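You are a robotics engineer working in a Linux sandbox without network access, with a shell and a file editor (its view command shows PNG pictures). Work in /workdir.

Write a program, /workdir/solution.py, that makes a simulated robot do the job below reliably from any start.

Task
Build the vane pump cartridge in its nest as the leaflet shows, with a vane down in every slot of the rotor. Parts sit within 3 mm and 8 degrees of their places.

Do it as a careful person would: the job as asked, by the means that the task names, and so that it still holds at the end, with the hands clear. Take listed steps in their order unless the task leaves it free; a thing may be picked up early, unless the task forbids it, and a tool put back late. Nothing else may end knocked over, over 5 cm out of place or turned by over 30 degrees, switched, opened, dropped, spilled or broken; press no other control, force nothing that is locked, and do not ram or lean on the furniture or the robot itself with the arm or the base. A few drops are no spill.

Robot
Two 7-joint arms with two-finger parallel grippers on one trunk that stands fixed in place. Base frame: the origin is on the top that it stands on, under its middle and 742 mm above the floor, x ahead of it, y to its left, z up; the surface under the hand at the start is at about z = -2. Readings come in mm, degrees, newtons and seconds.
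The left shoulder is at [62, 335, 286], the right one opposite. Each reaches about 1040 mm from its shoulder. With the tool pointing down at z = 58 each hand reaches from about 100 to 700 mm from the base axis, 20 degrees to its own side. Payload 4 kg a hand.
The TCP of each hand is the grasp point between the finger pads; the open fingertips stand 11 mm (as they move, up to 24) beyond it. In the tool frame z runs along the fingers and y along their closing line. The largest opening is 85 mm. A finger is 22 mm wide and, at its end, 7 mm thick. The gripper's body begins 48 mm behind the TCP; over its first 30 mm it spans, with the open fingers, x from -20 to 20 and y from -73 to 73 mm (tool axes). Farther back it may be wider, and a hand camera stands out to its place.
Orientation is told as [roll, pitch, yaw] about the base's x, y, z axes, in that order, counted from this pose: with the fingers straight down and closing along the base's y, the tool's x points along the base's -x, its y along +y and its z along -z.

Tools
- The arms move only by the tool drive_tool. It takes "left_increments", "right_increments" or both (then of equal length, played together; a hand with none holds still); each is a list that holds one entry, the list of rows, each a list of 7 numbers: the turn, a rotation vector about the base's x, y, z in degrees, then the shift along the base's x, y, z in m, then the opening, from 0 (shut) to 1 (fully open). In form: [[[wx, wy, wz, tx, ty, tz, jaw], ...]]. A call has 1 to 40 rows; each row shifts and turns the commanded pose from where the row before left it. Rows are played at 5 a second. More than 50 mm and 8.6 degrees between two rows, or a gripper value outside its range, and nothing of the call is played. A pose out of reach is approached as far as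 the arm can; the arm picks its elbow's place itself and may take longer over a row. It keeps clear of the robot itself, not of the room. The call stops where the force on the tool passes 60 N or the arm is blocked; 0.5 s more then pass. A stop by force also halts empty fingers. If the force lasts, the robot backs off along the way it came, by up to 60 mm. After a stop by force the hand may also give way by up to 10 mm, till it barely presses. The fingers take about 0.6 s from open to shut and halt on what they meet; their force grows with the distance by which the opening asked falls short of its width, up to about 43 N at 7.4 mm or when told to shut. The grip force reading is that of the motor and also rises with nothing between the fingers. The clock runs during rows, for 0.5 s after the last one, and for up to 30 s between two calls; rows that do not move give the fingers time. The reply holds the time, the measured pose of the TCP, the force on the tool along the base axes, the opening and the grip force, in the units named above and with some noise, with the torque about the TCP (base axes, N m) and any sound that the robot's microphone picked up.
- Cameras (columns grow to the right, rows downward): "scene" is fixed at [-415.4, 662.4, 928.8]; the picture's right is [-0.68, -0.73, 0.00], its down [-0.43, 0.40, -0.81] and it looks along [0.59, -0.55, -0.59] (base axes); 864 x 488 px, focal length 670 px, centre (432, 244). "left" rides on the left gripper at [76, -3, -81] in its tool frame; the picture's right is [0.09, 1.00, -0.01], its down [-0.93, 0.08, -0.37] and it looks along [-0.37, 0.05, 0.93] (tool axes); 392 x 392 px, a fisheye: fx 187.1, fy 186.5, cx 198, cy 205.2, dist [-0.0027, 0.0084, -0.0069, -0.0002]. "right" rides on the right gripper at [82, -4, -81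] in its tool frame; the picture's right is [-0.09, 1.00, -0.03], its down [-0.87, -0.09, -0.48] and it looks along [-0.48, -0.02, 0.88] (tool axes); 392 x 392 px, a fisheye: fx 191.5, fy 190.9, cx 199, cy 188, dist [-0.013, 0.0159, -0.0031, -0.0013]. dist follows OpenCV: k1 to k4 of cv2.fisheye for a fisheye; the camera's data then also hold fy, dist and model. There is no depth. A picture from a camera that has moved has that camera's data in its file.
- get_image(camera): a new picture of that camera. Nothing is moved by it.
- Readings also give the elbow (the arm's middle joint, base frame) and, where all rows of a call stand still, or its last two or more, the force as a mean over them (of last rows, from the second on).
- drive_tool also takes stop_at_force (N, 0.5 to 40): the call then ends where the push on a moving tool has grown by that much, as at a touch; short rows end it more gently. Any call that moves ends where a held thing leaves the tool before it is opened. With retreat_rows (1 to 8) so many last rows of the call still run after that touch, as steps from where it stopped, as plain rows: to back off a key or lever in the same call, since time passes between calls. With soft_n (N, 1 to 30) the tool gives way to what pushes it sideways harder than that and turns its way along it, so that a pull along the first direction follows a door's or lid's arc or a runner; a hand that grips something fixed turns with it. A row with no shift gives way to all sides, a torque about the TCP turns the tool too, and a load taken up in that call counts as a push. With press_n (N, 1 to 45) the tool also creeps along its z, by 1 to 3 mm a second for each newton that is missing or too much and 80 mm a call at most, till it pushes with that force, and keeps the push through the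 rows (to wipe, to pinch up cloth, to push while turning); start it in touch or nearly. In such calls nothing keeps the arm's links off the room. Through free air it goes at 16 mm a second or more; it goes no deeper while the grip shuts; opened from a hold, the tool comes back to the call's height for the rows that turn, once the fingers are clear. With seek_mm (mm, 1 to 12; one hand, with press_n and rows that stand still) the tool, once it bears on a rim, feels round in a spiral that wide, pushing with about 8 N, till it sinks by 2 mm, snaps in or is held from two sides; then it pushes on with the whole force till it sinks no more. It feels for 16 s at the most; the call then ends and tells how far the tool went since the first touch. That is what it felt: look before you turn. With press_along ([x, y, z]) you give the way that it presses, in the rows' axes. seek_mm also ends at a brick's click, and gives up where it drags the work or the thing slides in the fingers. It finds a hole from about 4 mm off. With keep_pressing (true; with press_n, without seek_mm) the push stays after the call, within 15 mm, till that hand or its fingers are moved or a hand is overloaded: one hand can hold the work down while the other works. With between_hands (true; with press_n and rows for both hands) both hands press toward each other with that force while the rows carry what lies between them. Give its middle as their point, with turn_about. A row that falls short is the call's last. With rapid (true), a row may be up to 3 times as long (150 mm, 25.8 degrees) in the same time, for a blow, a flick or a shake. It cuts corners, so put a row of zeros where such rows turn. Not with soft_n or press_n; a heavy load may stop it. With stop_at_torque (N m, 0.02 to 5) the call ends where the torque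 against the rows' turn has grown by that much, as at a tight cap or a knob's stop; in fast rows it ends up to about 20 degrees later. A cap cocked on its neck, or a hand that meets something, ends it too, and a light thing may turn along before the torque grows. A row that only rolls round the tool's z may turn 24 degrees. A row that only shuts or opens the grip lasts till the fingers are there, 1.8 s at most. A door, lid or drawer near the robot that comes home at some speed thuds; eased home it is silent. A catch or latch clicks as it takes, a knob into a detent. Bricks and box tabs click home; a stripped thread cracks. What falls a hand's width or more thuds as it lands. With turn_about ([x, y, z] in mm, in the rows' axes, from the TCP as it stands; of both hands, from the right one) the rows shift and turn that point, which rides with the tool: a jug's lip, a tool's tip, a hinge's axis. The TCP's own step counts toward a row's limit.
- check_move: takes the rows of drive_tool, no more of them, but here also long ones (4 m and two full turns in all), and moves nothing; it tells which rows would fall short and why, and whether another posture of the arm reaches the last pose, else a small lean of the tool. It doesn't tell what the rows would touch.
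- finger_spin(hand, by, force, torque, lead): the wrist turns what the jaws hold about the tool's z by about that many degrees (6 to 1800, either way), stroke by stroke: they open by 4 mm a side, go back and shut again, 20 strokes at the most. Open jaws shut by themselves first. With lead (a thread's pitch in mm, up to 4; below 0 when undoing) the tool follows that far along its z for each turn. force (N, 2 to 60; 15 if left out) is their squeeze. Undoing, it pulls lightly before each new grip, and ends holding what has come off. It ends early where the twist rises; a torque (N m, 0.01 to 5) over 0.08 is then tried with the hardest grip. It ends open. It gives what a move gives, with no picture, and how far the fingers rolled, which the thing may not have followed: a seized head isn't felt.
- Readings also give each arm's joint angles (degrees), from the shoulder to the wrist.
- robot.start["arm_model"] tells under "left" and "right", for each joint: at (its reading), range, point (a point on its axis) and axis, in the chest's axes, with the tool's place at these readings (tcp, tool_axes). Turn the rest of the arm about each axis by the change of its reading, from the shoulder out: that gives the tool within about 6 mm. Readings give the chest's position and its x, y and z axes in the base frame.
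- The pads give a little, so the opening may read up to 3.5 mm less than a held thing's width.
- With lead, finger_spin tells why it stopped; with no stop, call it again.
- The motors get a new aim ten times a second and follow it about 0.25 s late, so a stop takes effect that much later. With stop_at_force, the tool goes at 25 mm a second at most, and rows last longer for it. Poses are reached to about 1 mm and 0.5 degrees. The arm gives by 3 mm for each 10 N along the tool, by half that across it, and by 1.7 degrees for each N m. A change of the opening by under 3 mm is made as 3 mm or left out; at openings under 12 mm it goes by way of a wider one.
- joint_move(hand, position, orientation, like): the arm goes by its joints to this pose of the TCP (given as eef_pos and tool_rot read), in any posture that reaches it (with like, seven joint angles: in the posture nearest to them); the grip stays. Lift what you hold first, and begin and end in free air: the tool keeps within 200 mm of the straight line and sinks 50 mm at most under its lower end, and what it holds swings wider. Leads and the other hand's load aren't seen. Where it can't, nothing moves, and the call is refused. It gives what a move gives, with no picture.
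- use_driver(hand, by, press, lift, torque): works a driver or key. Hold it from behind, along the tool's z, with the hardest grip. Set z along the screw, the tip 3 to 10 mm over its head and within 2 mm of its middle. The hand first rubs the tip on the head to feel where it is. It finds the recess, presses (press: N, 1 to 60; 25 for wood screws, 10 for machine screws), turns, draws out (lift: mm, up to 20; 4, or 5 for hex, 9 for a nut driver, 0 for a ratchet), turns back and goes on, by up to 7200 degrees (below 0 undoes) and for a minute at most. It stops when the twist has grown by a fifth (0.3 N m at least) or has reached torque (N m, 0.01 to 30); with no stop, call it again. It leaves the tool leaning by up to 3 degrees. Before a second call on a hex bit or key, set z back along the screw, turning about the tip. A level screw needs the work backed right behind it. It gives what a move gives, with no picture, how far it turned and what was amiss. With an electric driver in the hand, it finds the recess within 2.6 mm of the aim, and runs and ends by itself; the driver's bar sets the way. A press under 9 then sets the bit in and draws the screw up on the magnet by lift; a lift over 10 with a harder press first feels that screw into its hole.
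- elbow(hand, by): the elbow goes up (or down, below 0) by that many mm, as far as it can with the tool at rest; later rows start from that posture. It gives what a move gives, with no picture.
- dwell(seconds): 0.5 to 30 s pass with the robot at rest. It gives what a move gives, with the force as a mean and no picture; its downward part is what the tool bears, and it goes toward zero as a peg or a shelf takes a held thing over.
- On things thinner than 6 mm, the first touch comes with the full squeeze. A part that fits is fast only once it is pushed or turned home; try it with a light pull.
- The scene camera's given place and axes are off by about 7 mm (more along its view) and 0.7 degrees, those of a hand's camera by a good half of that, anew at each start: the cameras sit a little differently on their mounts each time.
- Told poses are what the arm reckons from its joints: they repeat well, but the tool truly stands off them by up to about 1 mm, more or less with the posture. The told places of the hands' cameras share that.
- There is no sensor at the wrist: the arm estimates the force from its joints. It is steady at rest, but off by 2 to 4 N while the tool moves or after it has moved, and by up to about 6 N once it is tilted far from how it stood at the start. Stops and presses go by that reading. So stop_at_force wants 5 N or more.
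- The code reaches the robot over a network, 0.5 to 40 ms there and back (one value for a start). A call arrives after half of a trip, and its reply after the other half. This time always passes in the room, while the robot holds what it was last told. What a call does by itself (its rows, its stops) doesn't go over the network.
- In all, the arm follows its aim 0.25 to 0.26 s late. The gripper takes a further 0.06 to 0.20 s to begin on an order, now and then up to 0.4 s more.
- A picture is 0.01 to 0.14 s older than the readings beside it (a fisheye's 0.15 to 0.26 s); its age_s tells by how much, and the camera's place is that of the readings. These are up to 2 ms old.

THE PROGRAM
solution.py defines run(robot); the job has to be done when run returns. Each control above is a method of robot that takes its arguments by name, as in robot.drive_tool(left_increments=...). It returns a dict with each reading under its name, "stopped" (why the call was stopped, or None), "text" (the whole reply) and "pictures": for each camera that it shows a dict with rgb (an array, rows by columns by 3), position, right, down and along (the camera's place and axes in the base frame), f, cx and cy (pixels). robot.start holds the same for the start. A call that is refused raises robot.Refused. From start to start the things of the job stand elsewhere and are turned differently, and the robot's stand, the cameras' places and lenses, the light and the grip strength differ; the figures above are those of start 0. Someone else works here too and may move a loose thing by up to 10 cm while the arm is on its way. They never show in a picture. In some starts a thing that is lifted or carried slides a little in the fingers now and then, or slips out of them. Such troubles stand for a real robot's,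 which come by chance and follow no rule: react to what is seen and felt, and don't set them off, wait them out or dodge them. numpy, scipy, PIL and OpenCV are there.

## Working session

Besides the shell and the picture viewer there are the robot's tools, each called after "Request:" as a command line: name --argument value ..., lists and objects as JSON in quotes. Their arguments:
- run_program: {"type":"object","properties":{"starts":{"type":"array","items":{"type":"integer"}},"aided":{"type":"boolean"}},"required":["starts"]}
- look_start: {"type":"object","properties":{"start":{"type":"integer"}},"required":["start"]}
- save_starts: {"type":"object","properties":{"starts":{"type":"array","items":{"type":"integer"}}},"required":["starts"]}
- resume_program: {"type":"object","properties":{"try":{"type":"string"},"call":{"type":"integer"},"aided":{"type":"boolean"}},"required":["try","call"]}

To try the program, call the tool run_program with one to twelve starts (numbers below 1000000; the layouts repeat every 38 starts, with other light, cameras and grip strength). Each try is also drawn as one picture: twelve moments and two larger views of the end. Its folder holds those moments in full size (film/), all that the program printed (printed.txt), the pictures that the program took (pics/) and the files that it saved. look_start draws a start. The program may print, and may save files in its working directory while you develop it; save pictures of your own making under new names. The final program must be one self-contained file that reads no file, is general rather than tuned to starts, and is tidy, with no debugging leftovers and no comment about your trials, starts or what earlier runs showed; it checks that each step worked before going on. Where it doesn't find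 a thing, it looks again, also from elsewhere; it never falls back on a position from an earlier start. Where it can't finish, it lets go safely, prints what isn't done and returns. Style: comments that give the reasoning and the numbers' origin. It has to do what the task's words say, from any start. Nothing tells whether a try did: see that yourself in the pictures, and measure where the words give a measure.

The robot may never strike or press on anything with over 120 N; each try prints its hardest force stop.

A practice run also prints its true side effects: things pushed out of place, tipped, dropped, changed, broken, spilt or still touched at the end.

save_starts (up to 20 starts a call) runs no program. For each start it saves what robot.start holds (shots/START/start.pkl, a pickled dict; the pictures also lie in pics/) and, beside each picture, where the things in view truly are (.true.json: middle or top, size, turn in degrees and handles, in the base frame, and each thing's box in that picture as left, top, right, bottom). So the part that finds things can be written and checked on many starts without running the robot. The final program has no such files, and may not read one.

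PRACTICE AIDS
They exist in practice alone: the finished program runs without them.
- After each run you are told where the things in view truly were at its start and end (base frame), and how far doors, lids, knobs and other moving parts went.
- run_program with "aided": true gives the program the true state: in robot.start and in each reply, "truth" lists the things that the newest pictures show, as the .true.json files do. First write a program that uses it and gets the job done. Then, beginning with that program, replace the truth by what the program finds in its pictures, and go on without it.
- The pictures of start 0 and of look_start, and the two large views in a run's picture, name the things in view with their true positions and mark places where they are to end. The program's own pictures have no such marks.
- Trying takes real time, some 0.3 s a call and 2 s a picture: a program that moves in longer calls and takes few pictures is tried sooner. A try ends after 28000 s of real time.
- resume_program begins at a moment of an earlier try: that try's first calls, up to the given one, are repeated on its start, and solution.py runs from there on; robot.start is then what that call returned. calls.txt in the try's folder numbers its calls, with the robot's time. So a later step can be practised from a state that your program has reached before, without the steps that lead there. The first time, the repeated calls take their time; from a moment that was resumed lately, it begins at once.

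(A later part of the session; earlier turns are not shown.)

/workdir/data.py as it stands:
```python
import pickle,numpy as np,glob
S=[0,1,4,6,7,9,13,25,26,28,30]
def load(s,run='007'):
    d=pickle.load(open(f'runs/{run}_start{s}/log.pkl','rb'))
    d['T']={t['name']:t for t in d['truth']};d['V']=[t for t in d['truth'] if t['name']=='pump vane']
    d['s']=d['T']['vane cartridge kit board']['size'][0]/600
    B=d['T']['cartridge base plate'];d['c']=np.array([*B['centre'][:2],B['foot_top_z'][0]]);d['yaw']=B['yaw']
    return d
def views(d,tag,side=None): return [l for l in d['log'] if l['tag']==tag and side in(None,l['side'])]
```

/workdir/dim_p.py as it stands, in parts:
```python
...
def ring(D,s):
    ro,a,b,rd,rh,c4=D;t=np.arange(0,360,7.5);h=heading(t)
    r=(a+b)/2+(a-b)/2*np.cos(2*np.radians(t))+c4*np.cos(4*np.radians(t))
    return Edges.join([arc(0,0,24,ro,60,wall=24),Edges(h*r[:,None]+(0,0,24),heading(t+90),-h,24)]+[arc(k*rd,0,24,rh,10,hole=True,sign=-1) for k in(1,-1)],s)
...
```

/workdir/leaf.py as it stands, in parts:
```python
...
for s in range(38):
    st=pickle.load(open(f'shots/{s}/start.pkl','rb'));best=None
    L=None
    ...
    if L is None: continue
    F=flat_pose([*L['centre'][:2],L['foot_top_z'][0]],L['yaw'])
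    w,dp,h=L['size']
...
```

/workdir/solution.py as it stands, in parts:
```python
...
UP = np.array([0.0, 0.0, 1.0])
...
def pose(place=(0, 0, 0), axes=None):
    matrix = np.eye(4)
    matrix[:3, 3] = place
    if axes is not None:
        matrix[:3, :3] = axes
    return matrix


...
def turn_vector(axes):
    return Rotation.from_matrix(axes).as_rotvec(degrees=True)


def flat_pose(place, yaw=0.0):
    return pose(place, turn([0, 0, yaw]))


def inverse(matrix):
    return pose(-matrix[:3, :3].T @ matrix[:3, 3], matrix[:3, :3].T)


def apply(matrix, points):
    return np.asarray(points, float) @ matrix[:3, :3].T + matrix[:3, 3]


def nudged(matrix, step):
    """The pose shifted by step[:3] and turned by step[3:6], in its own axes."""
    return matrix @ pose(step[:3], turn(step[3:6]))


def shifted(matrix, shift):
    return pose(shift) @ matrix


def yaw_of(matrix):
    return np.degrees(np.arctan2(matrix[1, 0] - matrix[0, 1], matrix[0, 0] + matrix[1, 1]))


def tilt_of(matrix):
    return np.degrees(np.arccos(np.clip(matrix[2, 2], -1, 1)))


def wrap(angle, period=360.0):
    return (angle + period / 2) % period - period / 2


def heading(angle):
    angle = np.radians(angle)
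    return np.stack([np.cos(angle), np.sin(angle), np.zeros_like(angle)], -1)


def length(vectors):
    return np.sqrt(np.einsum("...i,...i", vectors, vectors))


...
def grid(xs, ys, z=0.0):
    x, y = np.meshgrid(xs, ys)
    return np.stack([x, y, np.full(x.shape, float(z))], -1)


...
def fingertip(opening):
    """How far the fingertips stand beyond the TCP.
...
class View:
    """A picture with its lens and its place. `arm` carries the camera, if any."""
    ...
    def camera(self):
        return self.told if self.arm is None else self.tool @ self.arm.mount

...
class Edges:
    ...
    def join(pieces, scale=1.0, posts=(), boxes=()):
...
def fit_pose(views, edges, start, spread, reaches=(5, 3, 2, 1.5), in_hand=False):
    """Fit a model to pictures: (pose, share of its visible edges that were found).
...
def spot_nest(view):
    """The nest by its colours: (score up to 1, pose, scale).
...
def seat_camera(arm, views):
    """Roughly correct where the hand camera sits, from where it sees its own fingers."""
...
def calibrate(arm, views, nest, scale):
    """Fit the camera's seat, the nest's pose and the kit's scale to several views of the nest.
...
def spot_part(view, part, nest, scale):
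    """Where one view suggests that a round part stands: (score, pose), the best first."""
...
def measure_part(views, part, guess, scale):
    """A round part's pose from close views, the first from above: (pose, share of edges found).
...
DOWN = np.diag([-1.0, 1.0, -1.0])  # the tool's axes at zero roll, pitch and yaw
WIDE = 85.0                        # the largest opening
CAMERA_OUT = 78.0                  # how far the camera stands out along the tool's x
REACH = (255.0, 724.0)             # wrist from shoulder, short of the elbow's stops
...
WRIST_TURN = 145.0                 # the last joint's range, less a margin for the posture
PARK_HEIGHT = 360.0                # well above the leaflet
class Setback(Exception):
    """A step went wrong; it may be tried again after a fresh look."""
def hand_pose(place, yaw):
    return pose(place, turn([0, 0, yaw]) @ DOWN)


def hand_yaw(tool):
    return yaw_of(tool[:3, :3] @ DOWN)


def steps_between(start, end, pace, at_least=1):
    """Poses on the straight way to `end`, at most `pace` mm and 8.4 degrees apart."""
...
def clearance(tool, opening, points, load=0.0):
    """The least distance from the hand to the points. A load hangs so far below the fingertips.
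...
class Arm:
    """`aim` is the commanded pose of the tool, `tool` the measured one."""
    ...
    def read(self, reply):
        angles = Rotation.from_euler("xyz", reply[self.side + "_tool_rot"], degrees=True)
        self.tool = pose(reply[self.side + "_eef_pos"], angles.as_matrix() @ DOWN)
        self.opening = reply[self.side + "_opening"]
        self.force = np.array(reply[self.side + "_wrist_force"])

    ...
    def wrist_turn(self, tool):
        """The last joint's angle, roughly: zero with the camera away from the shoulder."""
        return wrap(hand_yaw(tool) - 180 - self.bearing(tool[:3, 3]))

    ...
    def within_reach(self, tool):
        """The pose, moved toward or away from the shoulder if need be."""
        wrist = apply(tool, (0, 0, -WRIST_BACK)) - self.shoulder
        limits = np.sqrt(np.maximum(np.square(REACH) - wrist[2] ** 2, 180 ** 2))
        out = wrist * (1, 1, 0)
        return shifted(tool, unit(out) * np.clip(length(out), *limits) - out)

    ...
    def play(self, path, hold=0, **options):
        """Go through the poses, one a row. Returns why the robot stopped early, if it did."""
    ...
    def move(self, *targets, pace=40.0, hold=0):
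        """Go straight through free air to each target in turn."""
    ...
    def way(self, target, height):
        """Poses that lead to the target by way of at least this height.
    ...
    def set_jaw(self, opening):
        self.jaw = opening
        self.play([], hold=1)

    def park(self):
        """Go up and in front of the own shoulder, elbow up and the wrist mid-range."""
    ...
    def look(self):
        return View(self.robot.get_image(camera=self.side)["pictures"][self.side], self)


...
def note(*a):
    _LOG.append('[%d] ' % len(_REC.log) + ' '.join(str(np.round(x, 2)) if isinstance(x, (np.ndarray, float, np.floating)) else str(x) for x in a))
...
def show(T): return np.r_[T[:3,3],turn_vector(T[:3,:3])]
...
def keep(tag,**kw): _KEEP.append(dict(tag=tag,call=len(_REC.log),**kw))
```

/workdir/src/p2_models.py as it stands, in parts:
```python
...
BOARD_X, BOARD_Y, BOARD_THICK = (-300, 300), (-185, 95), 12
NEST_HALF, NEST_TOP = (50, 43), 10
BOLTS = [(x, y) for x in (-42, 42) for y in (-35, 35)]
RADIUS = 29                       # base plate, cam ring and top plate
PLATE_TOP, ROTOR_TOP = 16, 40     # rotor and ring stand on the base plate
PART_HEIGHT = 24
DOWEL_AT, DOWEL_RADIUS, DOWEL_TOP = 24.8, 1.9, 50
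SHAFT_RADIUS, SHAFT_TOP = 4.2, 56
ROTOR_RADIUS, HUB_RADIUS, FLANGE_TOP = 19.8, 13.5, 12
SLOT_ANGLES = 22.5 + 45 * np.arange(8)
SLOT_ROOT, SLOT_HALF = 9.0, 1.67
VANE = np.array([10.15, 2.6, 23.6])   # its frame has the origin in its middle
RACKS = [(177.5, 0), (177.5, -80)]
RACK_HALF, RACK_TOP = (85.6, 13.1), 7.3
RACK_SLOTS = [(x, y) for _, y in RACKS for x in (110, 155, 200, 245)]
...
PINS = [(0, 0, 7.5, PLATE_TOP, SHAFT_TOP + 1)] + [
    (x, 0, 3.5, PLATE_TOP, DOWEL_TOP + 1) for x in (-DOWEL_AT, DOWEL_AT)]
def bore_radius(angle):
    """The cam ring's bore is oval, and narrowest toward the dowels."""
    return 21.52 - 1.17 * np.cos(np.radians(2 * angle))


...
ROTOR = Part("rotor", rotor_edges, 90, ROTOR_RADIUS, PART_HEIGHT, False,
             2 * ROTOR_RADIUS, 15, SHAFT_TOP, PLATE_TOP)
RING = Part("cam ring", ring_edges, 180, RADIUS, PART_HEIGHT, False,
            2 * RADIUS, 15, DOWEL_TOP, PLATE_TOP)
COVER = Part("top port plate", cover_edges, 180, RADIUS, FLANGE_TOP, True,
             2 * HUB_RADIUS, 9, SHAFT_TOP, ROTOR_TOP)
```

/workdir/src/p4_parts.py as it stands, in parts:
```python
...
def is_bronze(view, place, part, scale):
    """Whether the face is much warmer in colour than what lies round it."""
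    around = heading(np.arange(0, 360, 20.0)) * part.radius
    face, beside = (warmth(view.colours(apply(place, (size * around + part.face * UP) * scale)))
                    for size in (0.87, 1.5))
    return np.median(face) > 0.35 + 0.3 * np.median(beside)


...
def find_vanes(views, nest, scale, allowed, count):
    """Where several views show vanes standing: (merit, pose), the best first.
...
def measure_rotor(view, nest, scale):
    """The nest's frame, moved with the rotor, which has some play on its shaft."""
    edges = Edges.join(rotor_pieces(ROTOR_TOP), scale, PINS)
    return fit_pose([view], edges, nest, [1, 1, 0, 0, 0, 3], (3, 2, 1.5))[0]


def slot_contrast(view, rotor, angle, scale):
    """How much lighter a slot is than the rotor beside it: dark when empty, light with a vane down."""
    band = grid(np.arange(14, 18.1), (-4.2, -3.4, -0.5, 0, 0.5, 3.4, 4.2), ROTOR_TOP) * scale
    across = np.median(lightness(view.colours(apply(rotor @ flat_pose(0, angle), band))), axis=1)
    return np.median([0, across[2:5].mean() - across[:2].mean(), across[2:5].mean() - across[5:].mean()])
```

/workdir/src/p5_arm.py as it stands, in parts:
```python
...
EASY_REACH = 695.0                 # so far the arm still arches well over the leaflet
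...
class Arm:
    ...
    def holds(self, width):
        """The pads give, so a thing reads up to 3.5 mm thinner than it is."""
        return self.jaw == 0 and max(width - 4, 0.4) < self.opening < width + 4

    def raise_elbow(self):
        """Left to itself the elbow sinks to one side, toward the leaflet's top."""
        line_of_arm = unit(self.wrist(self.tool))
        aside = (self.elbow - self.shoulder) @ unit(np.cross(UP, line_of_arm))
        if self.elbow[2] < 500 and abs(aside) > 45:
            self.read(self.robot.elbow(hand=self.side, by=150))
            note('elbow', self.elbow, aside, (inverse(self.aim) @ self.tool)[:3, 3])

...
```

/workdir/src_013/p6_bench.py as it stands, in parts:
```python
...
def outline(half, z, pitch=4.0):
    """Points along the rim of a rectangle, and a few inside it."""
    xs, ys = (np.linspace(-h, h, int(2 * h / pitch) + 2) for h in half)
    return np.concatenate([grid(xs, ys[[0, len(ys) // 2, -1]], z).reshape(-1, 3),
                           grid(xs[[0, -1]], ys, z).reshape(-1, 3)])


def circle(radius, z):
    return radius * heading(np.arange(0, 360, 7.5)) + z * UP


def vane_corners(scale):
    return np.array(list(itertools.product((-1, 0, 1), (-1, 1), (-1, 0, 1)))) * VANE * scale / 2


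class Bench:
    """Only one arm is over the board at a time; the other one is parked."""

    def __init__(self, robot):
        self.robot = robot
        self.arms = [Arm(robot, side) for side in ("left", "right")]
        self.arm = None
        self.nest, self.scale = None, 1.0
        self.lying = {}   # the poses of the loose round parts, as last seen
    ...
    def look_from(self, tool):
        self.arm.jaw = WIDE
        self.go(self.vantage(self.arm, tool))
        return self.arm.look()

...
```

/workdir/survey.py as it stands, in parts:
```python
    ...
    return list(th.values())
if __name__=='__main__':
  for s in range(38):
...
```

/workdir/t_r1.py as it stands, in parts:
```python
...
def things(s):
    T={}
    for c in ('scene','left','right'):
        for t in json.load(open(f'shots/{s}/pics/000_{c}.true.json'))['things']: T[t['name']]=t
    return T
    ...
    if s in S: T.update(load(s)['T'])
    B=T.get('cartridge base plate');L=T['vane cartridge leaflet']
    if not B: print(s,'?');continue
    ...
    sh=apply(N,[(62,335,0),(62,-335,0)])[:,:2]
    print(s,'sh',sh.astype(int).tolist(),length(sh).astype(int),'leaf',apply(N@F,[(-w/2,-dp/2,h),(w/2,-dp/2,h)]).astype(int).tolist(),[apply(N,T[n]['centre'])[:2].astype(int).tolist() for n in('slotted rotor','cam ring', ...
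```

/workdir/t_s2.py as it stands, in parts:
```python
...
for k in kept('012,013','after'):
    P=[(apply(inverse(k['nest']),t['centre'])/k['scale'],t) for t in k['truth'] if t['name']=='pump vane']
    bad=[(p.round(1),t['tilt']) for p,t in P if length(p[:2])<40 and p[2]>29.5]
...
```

```bash
cd /workdir && python - <<'E'
s=open('src/p6_bench.py').read()
i=s.index('class Bench:')
s=s[:i]+'''def pin_points():
    """Points on the tops of the shaft, the dowels and the rotor and ring, for a kit of scale 1."""
    dowels = [circle(DOWEL_RADIUS, DOWEL_TOP)[::6] + (x, 0, 0) for x in (-DOWEL_AT, DOWEL_AT)]
    faces = [circle(radius, ROTOR_TOP) for radius in (9, 16, 23, RADIUS)]
    return np.concatenate([circle(SHAFT_RADIUS, SHAFT_TOP)[::3]] + dowels + faces)


class Bench:
    """Only one arm is over the board at a time; the other one is parked."""

    def __init__(self, robot):
        self.robot = robot
        self.arms = [Arm(robot, side) for side in ("left", "right")]
        self.arm = None
        self.load = None              # what that arm holds
        self.nest, self.scale = None, 1.0
        self.lying = {}               # the poses of the loose round parts, as last seen
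        self.vanes = []               # likewise of the loose vanes, the next one to take first
        self.mirages = []             # places where a vane seemed to stand but could not be had
        self.empty = list(range(8))   # the rotor's empty slots
        self.surveys = 0
        self.setbacks = 0

    def on_board(self, x, y, z=0.0):
        return apply(self.nest, np.multiply((x, y, z), self.scale))

    def obstacles(self, but=None):
        """Points on all that stands on or by the board, but for the thing at this pose."""
        fixed = [outline(NEST_HALF, NEST_TOP), circle(RADIUS, DOWEL_TOP + 2), circle(HUB_RADIUS, PUMP_TOP)]
        fixed += [circle(4.6, 15)[::6] + (x, y, 0) for x, y in BOLTS]
        fixed += [outline(RACK_HALF, RACK_TOP) + (x, y, 0) for x, y in RACKS]
        if not self.surveys:  # vanes may stand anywhere in or beside the racks
            fixed += [outline(np.add(RACK_HALF, 16), VANE[2]) + (x, y, 0) for x, y in RACKS]
        # The leaflet stands at least 60 mm beyond the parts, and leans away by 35 degrees.
        foot = max([140] + [apply(inverse(self.nest), place[:3, 3])[1] + 60 for place in self.lying.values()])
        leaflet = [grid(np.arange(-450, 350, 20), [foot + 0.7 * z], z - 12)[0] for z in range(0, 281, 20)]
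        points = [apply(self.nest, np.concatenate([np.concatenate(fixed) * self.scale] + leaflet))]
        points += [apply(place, circle(part.radius, PART_HEIGHT) * self.scale)
                   for part, place in self.lying.items() if place is not but]
        points += [apply(place, vane_corners(self.scale)) for place in self.vanes if place is not but]
        return np.concatenate(points)

    def use(self, arm):
        if self.arm not in (arm, None):
            self.arm.park()
        self.arm = arm
        if arm.nest is not None:
            self.nest, self.scale = arm.nest, arm.scale

    def go(self, target, hold=2):
        """Travel to the target, high enough for the hand and its load to pass over everything."""
        arm, points = self.arm, self.obstacles()
        arm.raise_elbow()
        below = self.load.below if self.load else fingertip(min(arm.opening, arm.jaw))
        height = max(self.nest[2, 3] + 36 + below, arm.aim[2, 3], target[2, 3])
        for tool in arm.way(target, height):
            near = length(points[:, :2] - tool[:2, 3]) < 85
            height = max(height, points[near, 2].max(initial=0) + 8 + below)
        arm.move(*arm.way(target, height), hold=hold)

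    def vantage(self, arm, tool):
        """The nearest pose that is in easy reach and keeps the open hand off everything."""
        points = self.obstacles()
        for rise in range(0, 300, 5):
            raised = arm.within_reach(shifted(tool, rise * UP), EASY_REACH)
            if clearance(raised, WIDE, points) > 10:
                break
        return raised

    def look_from(self, tool):
        """A view from about this pose; after each setback from a slightly different one."""
        if self.setbacks:
            tool = shifted(tool, 8 * heading(137.5 * self.setbacks))
        self.arm.jaw = 0 if self.load else WIDE
        self.go(self.vantage(self.arm, tool))
        return self.arm.look()

    def look_down(self, point, height, change_arm=True):
        """A view from straight above the point, with the TCP so high over the board."""
        options = []
        for arm in self.arms if change_arm else [self.arm]:
            for yaw in hand_yaw(arm.aim) + np.arange(0, 360, 30):
                place = (*point[:2], self.nest[2, 3] + height) + CAMERA_OUT * heading(yaw)
                tool = self.vantage(arm, hand_pose(place, yaw))
                turned = arm.wrist_turn(tool)
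                cost = (length(tool[:3, 3] - place) + 0.08 * abs(turned - arm.wrist_turn(arm.aim))
                        + 0.04 * abs(turned) + 45 * (arm is not self.arm))
                if abs(turned) < WRIST_TURN - 20:
                    options.append((cost, arm, tool))
        _, arm, tool = min(options, key=first_of)
        self.use(arm)
        return self.look_from(tool)

    def look_aslant(self, tool, steps):
        """A view from the first of these steps (x, y in the tool's axes) that there is room for."""
        tools = [nudged(tool, (x, y, 0, 0, 0, 0)) for x, y in steps]
        misses = [length((self.vantage(self.arm, moved) - moved)[:3, 3]) // 15 for moved in tools]
        return self.look_from(tools[np.argmin(misses)])

    def look_twice(self, point, height, change_arm=True):
        """A view from above and one from the side, which together tell heights."""
        above = self.look_down(point, height, change_arm)
        return [above, self.look_aslant(self.arm.aim, ((65, 0), (0, 65), (0, -65), (-65, 0)))]


def find_nest(bench):
    """Park the arms and find the nest roughly, in the first pictures or else from farther out."""
    def views():
        cameras = {"scene": None, **{arm.side: arm for arm in bench.arms}}
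        yield [View(picture, cameras[name]) for name, picture in bench.robot.start["pictures"].items()]
        yield [View(bench.robot.get_image(camera="scene")["pictures"]["scene"])]
        for (out, bearing), arm in itertools.product(((330, -45), (560, -25), (560, 20)), bench.arms):
            bearing *= np.sign(arm.shoulder[1])
            place = arm.shoulder * (1, 1, 0) + out * heading(bearing) + PARK_HEIGHT * UP
            bench.use(arm)
            arm.move(*arm.way(hand_pose(place, 180 + bearing), PARK_HEIGHT), hold=2)
            yield [arm.look()]

    for arm in bench.arms:
        arm.park()
    found = []
    for batch in views():
        found += map(spot_nest, batch)
        score, bench.nest, bench.scale = max(found, key=first_of)
        note('nest', score, bench.nest)
        if score > 0.85:  # other things in the room score up to about 0.8
            break
    return score > 0.6


def measure_nest(bench, arm):
    """Let the arm measure the bare nest, and with it its own camera."""
    bench.use(arm)
    yaw, views = 180 + arm.bearing(bench.nest[:3, 3]) + wrap(25 * bench.setbacks, 90), []
    for back, aside, arm.jaw in ((0, 0, WIDE), (60, 0, WIDE), (0, 60, WIDE), (-60, 0, WIDE / 2), (0, -60, 0)):
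        place = apply(flat_pose(bench.nest[:3, 3], yaw), (CAMERA_OUT + back, aside, 102))
        arm.move(*arm.way(hand_pose(place, yaw), max(arm.aim[2, 3], place[2])), hold=3)
        views.append(arm.look())
    arm.jaw = WIDE
    seat_camera(arm, views)
    score, nest, scale = spot_nest(views[0])
    nest, scale, share = calibrate(arm, views, nest, scale) if score > 0.5 else (None, None, 0)
    note('calibrated', arm.side, score, share, nest[:3, 3], yaw_of(nest), scale * 100)
    if share < 0.7:
        raise Setback(f"the {arm.side} camera does not make out the nest")
    bench.nest, bench.scale = arm.nest, arm.scale = nest, scale
    return True
'''
open('src/p6_bench.py','w').write(s)
s=open('src/p2_models.py').read()
s=s.replace("PART_HEIGHT = 24\n","PART_HEIGHT, PUMP_TOP = 24, 64\n")
open('src/p2_models.py','w').write(s)
E
rm src/p7_job.py
cat > src/p7_grip.py <<'E'


# ---------------------------------------------------------------------------
# Picking up, lowering and letting go
# ---------------------------------------------------------------------------

# held: the thing's pose in the tool's frame; seat: where it goes, in the nest's frame;
# part: None for a vane; below: how far it hangs under the TCP.
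Grip = namedtuple("Grip", "arm held opening seat")
Load = namedtuple("Load", "part held width below")

HOVER = 45.0                   # the straight way down to a grip or a seat
LEANS = (0, 10, -10, 20, -20)  # about the closing line; each 10 degrees bring the wrist 54 mm nearer


def fingertips_at(point, yaw, lean, opening):
    """The tool's pose that puts the middle of the fingertips at the point."""
    return nudged(hand_pose(point, yaw), (0, 0, 0, 0, lean, 0)) @ pose(-fingertip(opening) * UP)


def choose_grip(bench, place, options, openings, points):
    """The best of the options (cost, held, seats), with the opening and the arm for it.

    Room for the fingers counts most, then room to the ends of the arm's reach.
    """
    def slack(arm, tool):
        return min(arm.slack(tool), arm.slack(shifted(tool, 30 * UP)))

    points = points[length(points - place[:3, 3]) < 300]
    grips = []
    for cost, held, seats in options:
        tool = place @ inverse(held)
        room, opening = max((min(clearance(tool, opening, points), 6) - 0.02 * opening, opening)
                            for opening in openings)
        for arm, seat in itertools.product(bench.arms, seats):
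            slacks = np.array([slack(arm, tool), slack(arm, bench.nest @ seat @ inverse(held))])
            swing = abs(arm.wrist_turn(tool) - arm.wrist_turn(arm.aim)) if arm is bench.arm else 500
            if slacks.min() > 0:
                total = (cost - 4 * room - 20 * min(room - 1, 0) + 0.012 * swing
                         + (np.maximum(70 - slacks, 0) ** 2).sum() / 400)
                grips.append((total, room, Grip(arm, held, opening, seat)))
    if not grips:
        raise Setback("no arm reaches it")
    _, room, grip = min(grips, key=first_of)
    note('grip', grip.arm.side, 'room', room, 'open', grip.opening, 'lean', tilt_of(inverse(grip.held) @ pose(axes=DOWN)), grip.held[:3, 3])
    return grip


def pick(bench, place, grip, width):
    """Close the fingers on the thing; returns its pose in the tool's frame."""
    arm, tool = bench.arm, place @ inverse(grip.held)
    arm.move(nudged(tool, (0, 0, -22, 0, 0, 0)))
    arm.set_jaw(grip.opening)
    if arm.play(steps_between(arm.aim, tool, 5), stop_at_force=12) or arm.held_up > 2.5:
        arm.rise(30)
        raise Setback("the fingers met something on their way down")
    arm.set_jaw(0)
    note('picked', arm.opening, width, (inverse(tool) @ arm.tool)[:3, 3], arm.force)
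    if not arm.holds(width):
        arm.set_jaw(grip.opening)
        arm.rise(30)
        raise Setback("the fingers did not close on it")
    # The fingers centre it along their closing line; otherwise it stays where it stood.
    return shifted(grip.held, (apply(inverse(arm.tool), place[:3, 3]) - grip.held[:3, 3]) * (1, 0, 1))


def lower(arm, seat, held, height, lowest, strokes):
    """Lower the held thing from `height` to `lowest` over its seat, feeling round when held up.

    The arm serves as a spring: an aim 2 mm under the tool presses with about 6 N.
    A stroke is a list of (x, y, yaw) in the seat's axes. Returns the height reached.
    """
    def at(x=0.0, y=0.0, yaw=0.0):
        return seat @ flat_pose((x, y, height), yaw) @ inverse(held)

    arm.move(at(), pace=5)
    while height + arm.held_up > lowest + 1:
        if arm.held_up < 1.6:
            height = max(height - 2, min(height - 1, lowest))
            arm.move(at())
            note('  h', height, (inverse(at()) @ arm.tool)[:3, 3], arm.force)
            continue
        height += arm.held_up - 2
        for stroke in strokes:
            arm.move(*(at(*step) for step in stroke))
            note('    w', np.array(stroke[-1]), (inverse(at()) @ arm.tool)[:3, 3], arm.force)
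            if arm.held_up < 0.9:
                seat = flat_pose((*(arm.tool @ held)[:2, 3], seat[2, 3]), yaw_of(seat) + stroke[-1][2])
                break
        else:
            break
    return height + arm.held_up


def let_go(bench):
    """Open the fingers a little and draw them up; returns where the load was left."""
    arm, load = bench.arm, bench.load
    place = arm.tool @ load.held
    if arm.held_up > 1:  # else the arm springs down as the fingers open
        arm.rise(arm.held_up - 0.5)
    arm.set_jaw(load.width + 9.5)
    bench.load = None
    arm.move(nudged(arm.aim, (0, 0, -24, 0, 0, 0)), pace=10)
    return place


def set_down(bench):
    """Stand the load on a free spot of the board near the nest; returns its pose."""
    arm, load = bench.arm, bench.load
    arm.rise(max(0, bench.on_board(0, 0, PUMP_TOP)[2] + load.below - arm.aim[2, 3]))
    spots = apply(bench.nest, grid(np.arange(-240, 41, 20), np.arange(-120, 41, 20)) * bench.scale).reshape(-1, 3)
    offset = (arm.aim - arm.aim @ load.held)[:3, 3] * (1, 1, 0) + load.below * UP
    tools = [pose(spot + offset, arm.aim[:3, :3]) for spot in spots]
    slacks = np.array([arm.slack(tool) for tool in tools])
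    taken = bench.obstacles()
    for _ in range(3):
        room = length(spots[:, None, :2] - taken[:, :2]).min(1)
        best = np.argmax(np.minimum(room, 55) + np.minimum(slacks, 30) - 0.05 * length(spots - bench.nest[:3, 3]))
        bench.go(shifted(tools[best], 36 * UP), hold=0)
        arm.play(steps_between(arm.aim, shifted(tools[best], -6 * UP), 2), stop_at_force=7)
        note('set down', arm.tool[2, 3] - tools[best][2, 3], arm.force)
        if arm.tool[2, 3] < tools[best][2, 3] + 10:
            break
        taken = np.vstack([taken, spots[best]])
    return let_go(bench)


def free_hand(bench):
    """Put down what is left in the hand after a setback, and note where it is."""
    arm, load = bench.arm, bench.load
    if load is None:
        return
    arm.set_jaw(0)
    place = set_down(bench) if arm.holds(load.width) else arm.tool @ load.held
    bench.load = None
    if load.part:
        bench.lying[load.part] = place
    elif arm.jaw > 0:
        bench.vanes.insert(0, place)
E
cat > src/p8_round.py <<'E'


# ---------------------------------------------------------------------------
# The round parts
# ---------------------------------------------------------------------------

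def note_parts(bench, view, part):
    """Note where a view shows this part and the later ones; returns the places suggested for it."""
    parts = PARTS[PARTS.index(part):]
    found = [spot_part(view, other, bench.nest, bench.scale) for other in parts]
    note('spot', [[(round(float(a), 2), b[:2, 3].astype(int).tolist()) for a, b in f] for f in found])
    for other, places in zip(parts, found):
        if places and (other not in bench.lying or places[0][0] > 0.2):
            bench.lying[other] = places[0][1]
    return [place for _, place in found[0]]


def find_part(bench, part):
    """Search the board for the part and measure it from close by: (pose, views)."""
    def guesses():
        if part in bench.lying:
            yield bench.lying.pop(part)
        for x, y in ((-170, 0), (0, 30), (190, 30), (190, -120), (0, -120), (-220, -120), (-260, 60)):
            yield from note_parts(bench, bench.look_down(bench.on_board(x, y), 160), part)[:2]
        yield bench.nest

    for guess in guesses():
        by_nest = length((guess - bench.nest)[:2, 3]) < 60  # there it may have come to rest on the pins
        heights = np.arange(0, SHAFT_TOP + 1, 8) if by_nest else np.array([0, -BOARD_THICK])
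        views = bench.look_twice(guess[:3, 3], 110 if by_nest else 80)
        note_parts(bench, views[0], part)
        place, share = measure_part(views, part, guess[:3, 3], bench.nest[2, 3] + heights * bench.scale,
                                    bench.scale)
        note('measured', part.name, show(place), share)
        if share > 0.7:
            return place, views
    raise Setback(f"the {part.name} is nowhere to be seen")


def level(place):
    """A part that stands within the error of measurement of upright, stands upright."""
    if tilt_of(place) > 4:
        return place
    return flat_pose(apply(place, 20 * UP) - 20 * UP, yaw_of(place))


def part_grip(bench, part, place):
    width, options = part.width * bench.scale, []
    for yaw, lean in itertools.product(np.arange(0, 360, 15.0), LEANS):
        # The fingertips' lower corners stay at the same depth, however the hand leans.
        z = (PART_HEIGHT - part.depth) * bench.scale + 11 * np.sin(np.radians(abs(lean)))
        # With the rotor, the fingers have to come down clear of the dowels.
        seats = [flat_pose(part.seat * bench.scale * UP, turned) for turned in range(0, 360, part.symmetry)
                 if part is not ROTOR or abs(wrap(yaw + turned, 180)) <= 45]
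        # The camera sees the holes best between the fingers.
        cost = 0.06 * abs(wrap(yaw, part.symmetry)) + 0.4 * abs(lean)
        options.append((cost, inverse(fingertips_at(z * UP, yaw, lean, width)), seats))
    return choose_grip(bench, place, options, (width + 14, width + 7),
                       np.vstack([bench.obstacles(but=place), apply(place, circle(width / 2, PART_HEIGHT))]))


def take_part(bench, part):
    """Find the part, make sure of it once more from right above, and grip it; returns its seat."""
    place, views = find_part(bench, part)
    place = bench.lying[part] = level(place)
    grip = part_grip(bench, part, place)
    if grip.arm is not bench.arm:
        bench.use(grip.arm)
        views = [bench.look_down(place[:3, 3], 80, change_arm=False)]
    edges, width = part.edges(bench.scale), part.width * bench.scale
    views.append(bench.look_from(nudged(place @ inverse(grip.held), (0, 0, -HOVER, 0, 0, 0))))
    if fit_pose(views[-1:], edges, place, [1, 1, 0.3, 0.3, 0.3, 1], (4, 2, 1.5))[1] < 0.6:
        raise Setback(f"the {part.name} is no longer where it was")
    place = level(fit_pose(views, edges, place, [2, 2, 2, 2, 2, 2], (3, 2, 1.5))[0])
    note('relook', show(place))
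    held = pick(bench, place, grip, width)
    bench.load = Load(part, held, width, inverse(held)[2, 3])
    del bench.lying[part]
    return bench.nest @ grip.seat


def put_in_part(bench, part):
    seat = take_part(bench, part)
    arm, held = bench.arm, bench.load.held
    v0 = arm.look()  #DEV
    arm.rise(25)
    bench.go(shifted(seat, (PUMP_TOP + 4 - part.seat) * bench.scale * UP) @ inverse(held))
    keep('carried', views=[v0, arm.look()], part=part, held=held, scale=bench.scale)
    # Widening half circles, with a twist to and fro for the dowels and the shaft's square.
    strokes = [[(*radius * heading(angle)[:2], radius * np.sin(np.radians(1.5 * angle)))
                for angle in first + np.array([60.0, 120, 180])]
               for radius in (0.8, 1.6, 2.4, 3.2, 4.0) for first in (0, 180)]
    # Within 8 mm of its seat it is on all of its pins.
    if lower(arm, seat, held, (part.meets - part.seat) * bench.scale + 4, 2, strokes) > 8:
        raise Setback(f"the {part.name} does not go onto its pins")
    arm.play(steps_between(arm.aim, shifted(arm.aim, -9 * UP), 2), stop_at_force=15)
    note('pressed', (inverse(seat) @ arm.tool @ held)[:3, 3], arm.force)
    bench.lying[part] = let_go(bench)


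def part_is_in(bench, part):
    """Whether the camera shows the part on its seat."""
    views = bench.look_twice(bench.nest[:3, 3], 100, change_arm=False)
    seat, edges = shifted(bench.nest, part.seat * bench.scale * UP), part.edges(bench.scale)
    edges.posts += [np.subtract(pin, (0, 0, 0, part.seat, part.seat)) * bench.scale for pin in PINS]
    place, share = fit_pose(views, edges, seat, [2, 2, 3, 1, 1, 3], (3, 2, 1.5))
    off = inverse(seat) @ place
    note('seated?', part.name, show(off), share)
    keep('seated', views=views, part=part, nest=bench.nest, scale=bench.scale)
    if share > 0.6 and length(off[:3, 3]) < 2.7 and length(turn_vector(off[:3, :3])) < 7:
        bench.lying.pop(part, None)
        return True
    return False
E
cat > src/p9_vanes.py <<'E'


# ---------------------------------------------------------------------------
# The vanes
# ---------------------------------------------------------------------------

VANE_DEPTHS = (7.0, 5.0)  # how far the fingers reach down a vane; at 5 their backs clear its neighbours
VANE_ASIDE = 3.5          # a vane sits off the pads' middle, so that they clear the shaft


def survey_vanes(bench):
    """Look for the vanes that are still needed: first by the racks, then ever farther round them."""
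    margin = min(36 * bench.surveys, 144)
    rows = grid(np.arange(105 - margin, 251 + min(margin, 72), 72), np.arange(-105 - min(margin, 65), 95, 65))
    spots = [spot for k, row in enumerate(rows) for spot in row[::(-1) ** k] if spot[1] < 26 + margin]
    views = [bench.look_down(bench.on_board(*spot), 55) for spot in spots]
    bench.surveys += 1
    taken = [(bench.nest, 62)] + [(place, part.radius + 5) for part, place in bench.lying.items()]

    def allowed(points):
        return np.all([length((points - place[:3, 3])[..., :2]) > radius * bench.scale
                       for place, radius in taken], 0)

    found = [(merit * 0.6 ** sum(length(place[:3, 3] - mirage) < 6 for mirage in bench.mirages), place)
             for merit, place in find_vanes(views, bench.nest, bench.scale, allowed, len(bench.empty) + 8)]
    found.sort(key=first_of, reverse=True)
    note('vanes', [(round(float(a), 2), apply(inverse(bench.nest), b[:3, 3])[:2].astype(int).tolist()) for a, b in found[:14]])
    keep('survey', views=views, nest=bench.nest, scale=bench.scale)
    bench.vanes = [place for merit, place in found[:len(bench.empty)] if merit > 0.1]


def slot_pose(slot, scale):
    """A seated vane's pose in the nest's frame, midway between the slot's root and the ring."""
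    angle = SLOT_ANGLES[slot]
    middle = (SLOT_ROOT + bore_radius(angle)) / 2 * heading(angle) + (PLATE_TOP + VANE[2] / 2) * UP
    return flat_pose(middle * scale, angle)


def stood_up(bench, place):
    """A leaning vane's pose once the fingers have stood it up in its rack."""
    half = VANE[2] / 2 * bench.scale
    pivot = place[:3, 3] - place[:3, 2] * (place[2, 3] - bench.on_board(0, 0, RACK_TOP - 2)[2])
    middle = place[:3, 3] if tilt_of(place) < 5 else pivot
    return flat_pose((*middle[:2], bench.nest[2, 3] + half), yaw_of(place))


def fingers_clear(seat, held, depth, scale):
    """Whether the fingers can open clear of the pins, with the vane so deep in its slot."""
    tool = shifted(seat, (PART_HEIGHT * scale - depth) * UP) @ inverse(held)
    return min(clearance(tool, opening, pin_points() * scale) for opening in (VANE[1], 12)) > 1.4


def vane_grip(bench, place, slots):
    scale, options = bench.scale, []
    for yaw, side, depth, lean in itertools.product((0, 180), (1, -1), VANE_DEPTHS, LEANS):
        tool = fingertips_at((VANE[2] / 2 * scale - depth) * UP, yaw, lean, VANE[1])
        held = inverse(shifted(tool, side * VANE_ASIDE * np.sign(tool[0, 0]) * tool[:3, 0]))
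        seats = [slot_pose(slot, scale) @ flat_pose(0, 90 - 90 * side) for slot in slots]
        options.append((0.4 * abs(lean) + 3 * (VANE_DEPTHS[0] - depth), held,
                        [seat for seat in seats if fingers_clear(seat, held, 4, scale)]))
    return choose_grip(bench, place, options, (9, 13, 18, 24, 30), bench.obstacles())


def measure_vane(bench, guess, grip):
    """Look at a vane from either side and then from between the fingers; returns its pose."""
    bench.use(grip.arm)
    hover = shifted(stood_up(bench, guess) @ inverse(grip.held), 10 * UP)
    level_frame = flat_pose(0, hand_yaw(hover))
    views = [bench.look_from(shifted(hover, apply(level_frame, step)))
             for step in ((55, 55, 0), (55, -55, 0), (0, 0, 0))]
    found = find_vanes(views, bench.nest, bench.scale,
                       lambda points: length((points - guess[:3, 3])[..., :2]) < 14, 2)
    keep('vane', views=views, guess=guess, scale=bench.scale, nest=bench.nest)
    note('vane', [(round(float(a), 2), show(inverse(guess) @ b).round(1).tolist()) for a, b in found])
    if not found or found[0][0] < 0.12:
        raise Setback("no vane stands there")
    return found[0][1]


def take_vane(bench, slots):
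    """Grip the next vane in a way that suits one of the slots; returns its seat in the nest's frame."""
    grip = vane_grip(bench, stood_up(bench, bench.vanes[0]), slots)
    for _ in range(3):
        bench.vanes[0] = measure_vane(bench, bench.vanes[0], grip)
        place = stood_up(bench, bench.vanes[0])
        grip = vane_grip(bench, place, slots)
        swing = hand_yaw(place @ inverse(grip.held)) - hand_yaw(bench.arm.aim)
        if grip.arm is bench.arm and abs(wrap(swing)) < 25:
            break
    else:
        raise Setback("the vane's pose remains in doubt")
    width = VANE[1] * bench.scale
    held = pick(bench, place, grip, width)
    bench.load = Load(None, held, width, inverse(held)[2, 3] + VANE[2] / 2 * bench.scale)
    if tilt_of(bench.vanes.pop(0)) > 9:  # it was wedged; stood up and let go, it sinks to the rack's floor
        bench.arm.set_jaw(12)
        bench.arm.set_jaw(0)
    return grip.seat


def put_in_vane(bench, _):
    if not bench.vanes:
        survey_vanes(bench)
    if not bench.vanes:
        raise Setback("no loose vane is to be seen")
    try:
        # The leaflet fills the four slots on its own side first.
        seat = take_vane(bench, [slot for slot in bench.empty if slot // 4 == bench.empty[0] // 4])
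    except Setback:
        bench.mirages.append(bench.vanes.pop(0)[:3, 3])
        raise
    arm, load, scale = bench.arm, bench.load, bench.scale
    arm.rise(14)
    arm.look()  #DEV
    above = shifted(bench.nest @ seat, (SHAFT_TOP + 12 - PLATE_TOP) * scale * UP) @ inverse(load.held)
    camera_to_shaft = (bench.nest - above @ arm.mount)[:3, 3] * (1, 1, 0)
    bench.go(arm.within_reach(shifted(above, 0.85 * camera_to_shaft)))
    view = arm.look()
    rotor = measure_rotor(view, bench.nest, scale)
    note('rotor', show(inverse(bench.nest) @ rotor), 'slot', yaw_of(seat))
    keep('rotor', view=view, held=load.held, empty=list(bench.empty), scale=scale, nest=bench.nest, rotor=rotor)
    mouth = PART_HEIGHT * scale
    bench.go(shifted(rotor @ seat, (mouth + 12) * UP) @ inverse(load.held), hold=0)
    # The fingers stop short of the dowels; from there the vane slides home by its own weight.
    depth = max(depth for depth in np.arange(4, 9, 0.5) if fingers_clear(seat, load.held, depth, scale))
    strokes = [[(x, y, 0)] for x, sway in ((0, 1.2), (0, 2), (1, 2), (-1, 2), (2, 2), (-2, 2))
               for y in (sway, 0, -sway, 0)]
    if lower(arm, rotor @ seat, load.held, mouth + 4, mouth - depth, strokes) > mouth - 0.6 * depth:
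        raise Setback("the vane does not go into its slot")
    let_go(bench)


def vanes_are_in(bench, count):
    """Whether the camera shows that many vanes down in their slots."""
    arm = bench.arm
    yaw = hand_yaw(arm.aim)
    above = hand_pose(bench.nest[:3, 3] + 90 * UP + CAMERA_OUT * heading(yaw), yaw)
    view = bench.look_aslant(above, ((0, 65), (0, -65)))
    rotor = measure_rotor(view, bench.nest, bench.scale)
    contrasts = np.array([slot_contrast(view, rotor, angle, bench.scale) for angle in SLOT_ANGLES])
    note('slots', contrasts)
    keep('after', view=view, scale=bench.scale, nest=bench.nest)
    bench.empty = np.flatnonzero(contrasts < -0.2).tolist()
    return len(SLOT_ANGLES) - len(bench.empty) >= count
E
cat > src/pa_run.py <<'E'


# ---------------------------------------------------------------------------
# The job
# ---------------------------------------------------------------------------

ATTEMPTS = 8

# The leaflet's steps, after the base plate, which stands in the nest: (name, do, check, what).
STEPS = ([("the " + part.name, put_in_part, part_is_in, part) for part in (ROTOR, RING)]
         + [(f"vane {count}", put_in_vane, vanes_are_in, count) for count in range(1, 9)]
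         + [("the " + COVER.name, put_in_part, part_is_in, COVER)])


def attempt(bench, action, *what):
    """Begin the action with an empty hand; returns its result, or None after a setback."""
    try:
        free_hand(bench)
        return action(bench, *what)
    except (Setback, bench.robot.Refused) as setback:
        print(f"Setback: {setback}.")
        note('SETBACK', setback)
        bench.setbacks += 1
        return None


def get_ready(bench):
    """Find the nest and let each arm that reaches it measure it; returns whether one did."""
    if not any(attempt(bench, find_nest) for _ in range(3)):
        return False
    near = [arm for arm in bench.arms if length(bench.nest[:2, 3] - arm.shoulder[:2]) < REACH[1] + 60]
    bench.arms = [arm for arm in near if any(attempt(bench, measure_nest, arm) for _ in range(3))]
    return bool(bench.arms)


def build(bench):
    """Go through the steps in their order; returns the names of those not done."""
    done = 0
    if get_ready(bench):
        for _, put_in, is_in, what in STEPS:
            for _ in range(ATTEMPTS):
                attempt(bench, put_in, what)
                if attempt(bench, is_in, what):
                    break
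            else:
                break
            done += 1
    return [step[0] for step in STEPS[done:]]


def withdraw(bench):
    if bench.arm is not None:
        bench.arm.park()
    return True


def run(robot):
    bench = Bench(robot)
    missing = build(bench)
    if not any(attempt(bench, withdraw) for _ in range(3)):
        print("The arm could not be parked.")
    print(f"Not done: {', '.join(missing)}." if missing else "The cartridge is built.")
E
cat >> src/p2_models.py <<'E'
PARTS = [ROTOR, RING, COVER]
E
cat mk.sh; ./mk.sh; python -c "import solution"; python -m pyflakes solution.py 2>&1 | head
```

```text
#!/bin/bash
cd /workdir && cat src/p*.py rec.py > solution.py && python -m pyflakes solution.py 2>/dev/null | head; python -c "import runpy;runpy.run_path('solution.py')"
python3.13: No module named pyflakes
```

```bash
cd /workdir && cat > ed.py <<'E'
def sub(f,*pairs):
    f='/workdir/src/'+f;import glob;f=glob.glob(f+'*')[0];s=open(f).read()
    for a,b in zip(pairs[::2],pairs[1::2]):
        assert s.count(a)==1,(f,s.count(a),a)
        s=s.replace(a,b)
    open(f,'w').write(s)
def between(f,a,b,new):
    f='/workdir/src/'+f;import glob;f=glob.glob(f+'*')[0];s=open(f).read()
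    i=s.index(a);j=s.index(b,i+1) if b else len(s)
    open(f,'w').write(s[:i]+new+s[j:])
E
python - <<'E'
from ed import *
sub('p8','''    return choose_grip(bench, place, options, (width + 14, width + 7),
                       np.vstack([bench.obstacles(but=place), apply(place, circle(width / 2, PART_HEIGHT))]))
''','''    rim = apply(place, circle(part.width / 2, PART_HEIGHT) * bench.scale)
    return choose_grip(bench, place, options, (width + 7, width + 14), np.vstack([bench.obstacles(but=place), rim]))
''','if share > 0.7:\n            return place, views','if share > 0.7 and is_bronze(views[0], place, part, bench.scale) == part.bronze:\n            return place, views')
sub('p7','''    arm.move(nudged(tool, (0, 0, -22, 0, 0, 0)))
    arm.set_jaw(grip.opening)
    if''','''    arm.jaw = grip.opening
    bench.go(nudged(tool, (0, 0, -22, 0, 0, 0)), hold=4)
    if''')
sub('p6','''    def look_down(self, point, height, change_arm=True):
        """A view from straight above the point, with the TCP so high over the board."""
''','''    def overhead(self, point, height, change_arm):
        """Choose the arm and the pose that put a camera over the point, the TCP so high over the board."""
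''','''        self.use(arm)
        return self.look_from(tool)
''','''        self.use(arm)
        return tool

    def look_down(self, point, height, change_arm=True):
        return self.look_from(self.overhead(point, height, change_arm))
''','self.arm.jaw = 0 if self.load else WIDE','self.arm.jaw = WIDE')
sub('p9','''    arm = bench.arm
    yaw = hand_yaw(arm.aim)
    above = hand_pose(bench.nest[:3, 3] + 90 * UP + CAMERA_OUT * heading(yaw), yaw)
    view = bench.look_aslant(above, ((0, 65), (0, -65)))
''','''    view = bench.look_aslant(bench.overhead(bench.nest[:3, 3], 90, False), ((0, 65), (0, -65)))
''')
E
cat > plan.py <<'E'
from dev import *
import json,time
def note(*a): global LAST;LAST=a
def things(s):
    T={}
    for c in ('scene','left','right'):
        for t in json.load(open(f'shots/{s}/pics/000_{c}.true.json'))['things']: T[t['name'],tuple(t['centre'])]=t
    if s in S: T={(t['name'],tuple(t['centre'])):t for t in load(s)['truth']}
    return list(T.values())
class R: pass
def mkbench(s):
    r=R();r.start=pickle.load(open(f'shots/{s}/start.pkl','rb'));b=Bench(r);T=things(s)
    B=[t for t in T if t['name']=='cartridge base plate'][0];b.scale=sc=B['size'][2]/56
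    b.nest=flat_pose([*B['centre'][:2],B['foot_top_z'][0]],B['yaw'])
    b.arms=[a for a in b.arms if length(b.nest[:2,3]-a.shoulder[:2])<788];b.arm=b.arms[-1]
    for p,n in zip(PARTS,('slotted rotor','cam ring','top port plate')):
        for t in T:
            if t['name']==n: b.lying[p]=flat_pose(np.subtract(t['centre'],(0,0,12*sc)),t['yaw'])
    V_=[flat_pose(t['centre'],t['yaw']) for t in T if t['name']=='pump vane']
    if len(V_)<4: V_=[b.nest@flat_pose(np.array([x,y,12])*sc,90) for x,y in RACK_SLOTS]
    return b,V_
if __name__=='__main__':
  for s in eval(sys.argv[1]):
    b,V_=mkbench(s);o=[];t0=time.time()
    def d(g,place): return '%s%d/%d,%d'%(g.arm.side[0],LAST[7]+.1,g.arm.slack(place@inverse(g.held)),g.arm.slack(b.nest@g.seat@inverse(g.held)))+(' r%.1f'%LAST[3] if LAST[3]<3 else '')
    for p in PARTS:
        if p in b.lying:
            if p is COVER: b.surveys=1
            try: o.append(d(part_grip(b,p,b.lying[p]),b.lying[p]))
            except Setback: o.append('FAIL')
            if p is not COVER: del b.lying[p]
    b.vanes=V_;fails=[];ws=[];rooms=[];leans=[]
    for i,v in enumerate(V_):
        for k in range(8):
            try: g=vane_grip(b,v,[k]);ws.append(min(g.arm.slack(v@inverse(g.held)),g.arm.slack(b.nest@g.seat@inverse(g.held))));rooms.append(LAST[3]);leans.append(LAST[7])
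            except Setback: fails.append((i,k))
    print(s,o,'vanes: slack %d room %.1f leans'%(min(ws),min(rooms)),np.bincount(np.round(np.array(leans)/10).astype(int)),fails,'%.0f'%(time.time()-t0))
E
./mk.sh; (python plan.py "range(19)" > /tmp/a & python plan.py "range(19,38)" >/tmp/b; wait); cat /tmp/a /tmp/b
```

```text
Traceback (most recent call last):
  File "/workdir/plan.py", line 29, in <module>
    try: o.append(d(part_grip(b,p,b.lying[p]),b.lying[p]))
                    ~~~~~~~~~^^^^^^^^^^^^^^^^
  File "/workdir/src/p8_round.py", line 59, in part_grip
    return choose_grip(bench, place, options, (width + 7, width + 14), np.vstack([bench.obstacles(but=place), rim]))
  File "/workdir/src/p7_grip.py", line 45, in choose_grip
    note('grip', grip.arm.side, 'room', room, 'open', grip.opening, 'lean', tilt_of(inverse(grip.held) @ pose(axes=DOWN)), grip.held[:3, 3])
    ^^^^
NameError: name 'note' is not defined. Did you mean: 'None'?
Traceback (most recent call last):
  File "/workdir/plan.py", line 29, in <module>
    try: o.append(d(part_grip(b,p,b.lying[p]),b.lying[p]))
                    ~~~~~~~~~^^^^^^^^^^^^^^^^
  File "/workdir/src/p8_round.py", line 59, in part_grip
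    return choose_grip(bench, place, options, (width + 7, width + 14), np.vstack([bench.obstacles(but=place), rim]))
  File "/workdir/src/p7_grip.py", line 45, in choose_grip
    note('grip', grip.arm.side, 'room', room, 'open', grip.opening, 'lean', tilt_of(inverse(grip.held) @ pose(axes=DOWN)), grip.held[:3, 3])
    ^^^^
NameError: name 'note' is not defined. Did you mean: 'None'?
```

```bash
cd /workdir && cat >> dev.py <<'E'
LAST=[]
def note(*a): LAST[:]=a
def keep(*a,**k): pass
def show(T): return np.r_[T[:3,3],turn_vector(T[:3,:3])]
E
sed -i '/^def note/d' plan.py; export OMP_NUM_THREADS=1; (python plan.py "range(19)" > /tmp/a & python plan.py "range(19,38)" >/tmp/b; wait); cat /tmp/a /tmp/b | tr -d "'"
```

```text
0 [r0/76,108, r0/76,61, r0/118,108] vanes: slack 34 room 5.6 leans [58  6] [] 5
1 [r0/87,95, r0/120,95, r0/82,95] vanes: slack 34 room 5.6 leans [64] [] 5
2 [r0/69,115, r0/72,85, r0/114,115] vanes: slack 27 room 5.6 leans [64] [] 5
3 [r0/80,107, r0/94,92, r0/54,107] vanes: slack 37 room 5.6 leans [60  4] [] 5
4 [r0/89,105, r0/126,105, r0/58,120] vanes: slack 33 room 5.6 leans [64] [] 5
5 [r0/82,112, r0/142,112, r0/53,127] vanes: slack 24 room 5.6 leans [64] [] 5
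6 [r0/88,76, r0/51,61, r0/104,76] vanes: slack 53 room 5.6 leans [56  8] [] 4
7 [r0/94,103, r0/132,103, r0/120,103] vanes: slack 35 room 5.6 leans [62  2] [] 5
8 [r0/94,109, r0/80,109, r0/106,109] vanes: slack 33 room 5.6 leans [62  2] [] 5
9 [r0/118,100, r0/80,100, r0/122,100] vanes: slack 32 room 5.6 leans [57  7] [] 5
10 [r0/85,102, r0/85,102, r0/101,102] vanes: slack 32 room 4.3 leans [56] [] 4
11 [r0/132,103, r0/141,103, r0/93,103] vanes: slack 44 room 5.6 leans [58  6] [] 5
12 [r0/111,94, r0/124,109, r0/59,109] vanes: slack 35 room 5.6 leans [64] [] 4
13 [r10/60,59, l0/94,57, r10/59,44] vanes: slack 36 room 5.6 leans [55  9] [] 5
14 [r10/69,60, r10/98,60, r20/57,92] vanes: slack 21 room 5.6 leans [24 39  1] [] 5
15 [r0/74,102, r0/51,117, r0/101,102] vanes: slack 27 room 1.2 leans [64] [] 5
16 [r0/110,106, r0/66,106, r0/96,106] vanes: slack 35 room 5.6 leans [60  4] [] 5
17 [r10/69,48, r10/58,58, r10/131,45] vanes: slack 22 room 5.6 leans [25 39] [] 5
18 [r0/71,106, r0/77,106, r0/107,106] vanes: slack 34 room 5.6 leans [32] [] 3
19 [r0/67,106, r0/88,91, r0/105,106] vanes: slack 49 room 5.6 leans [64] [] 5
20 [r0/83,103, r0/129,103, r0/121,103] vanes: slack 23 room 5.6 leans [64] [] 5
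21 [r0/135,105, r0/117,105, r0/111,105] vanes: slack 41 room 5.6 leans [56] [] 4
22 [r0/66,102, r0/108,102, r0/122,102] vanes: slack 37 room 4.4 leans [64] [] 5
23 [r0/71,105, r0/125,105, r0/96,105] vanes: slack 34 room 5.6 leans [64] [] 5
24 [r0/117,102, r0/138,57, r0/78,102] vanes: slack 46 room 5.6 leans [56  8] [] 5
25 [r0/59,106, r0/98,106, r0/71,106] vanes: slack 36 room 1.2 leans [64] [] 5
26 [r0/98,106, r0/92,106, r0/106,106] vanes: slack 35 room 5.6 leans [56  8] [] 5
27 [r0/61,103, r0/84,103, r0/99,103] vanes: slack 32 room 5.6 leans [64] [] 5
28 [r0/72,102, r0/94,132, r0/136,102] vanes: slack 35 room 5.6 leans [64] [] 5
29 [r0/95,101, r0/101,101, r0/60,101] vanes: slack 41 room 5.6 leans [48] [] 3
30 [r0/48,94, r0/101,109, r0/56,109] vanes: slack 34 room 5.6 leans [60  4] [] 5
31 [r0/82,107, r0/98,107, r0/100,107] vanes: slack 42 room 5.6 leans [58  6] [] 4
32 [r0/72,105, r0/88,105, r0/118,105] vanes: slack 34 room 5.6 leans [64] [] 5
33 [r0/90,97, r0/125,97, r0/99,97] vanes: slack 34 room 5.6 leans [64] [] 5
34 [r0/80,103, r0/104,103, r0/124,103] vanes: slack 36 room 5.6 leans [56  8] [] 5
35 [r0/100,110, r0/135,110, r0/45,110] vanes: slack 38 room 5.6 leans [56] [] 5
36 [r0/72,109, r0/125,139, r0/132,109] vanes: slack 33 room 3.4 leans [60  4] [] 5
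37 [r0/77,101, r0/80,101, r0/69,101] vanes: slack 37 room 5.6 leans [64] [] 6
```

```bash
cd /workdir && ./mk.sh
```

```text
(no output)
```

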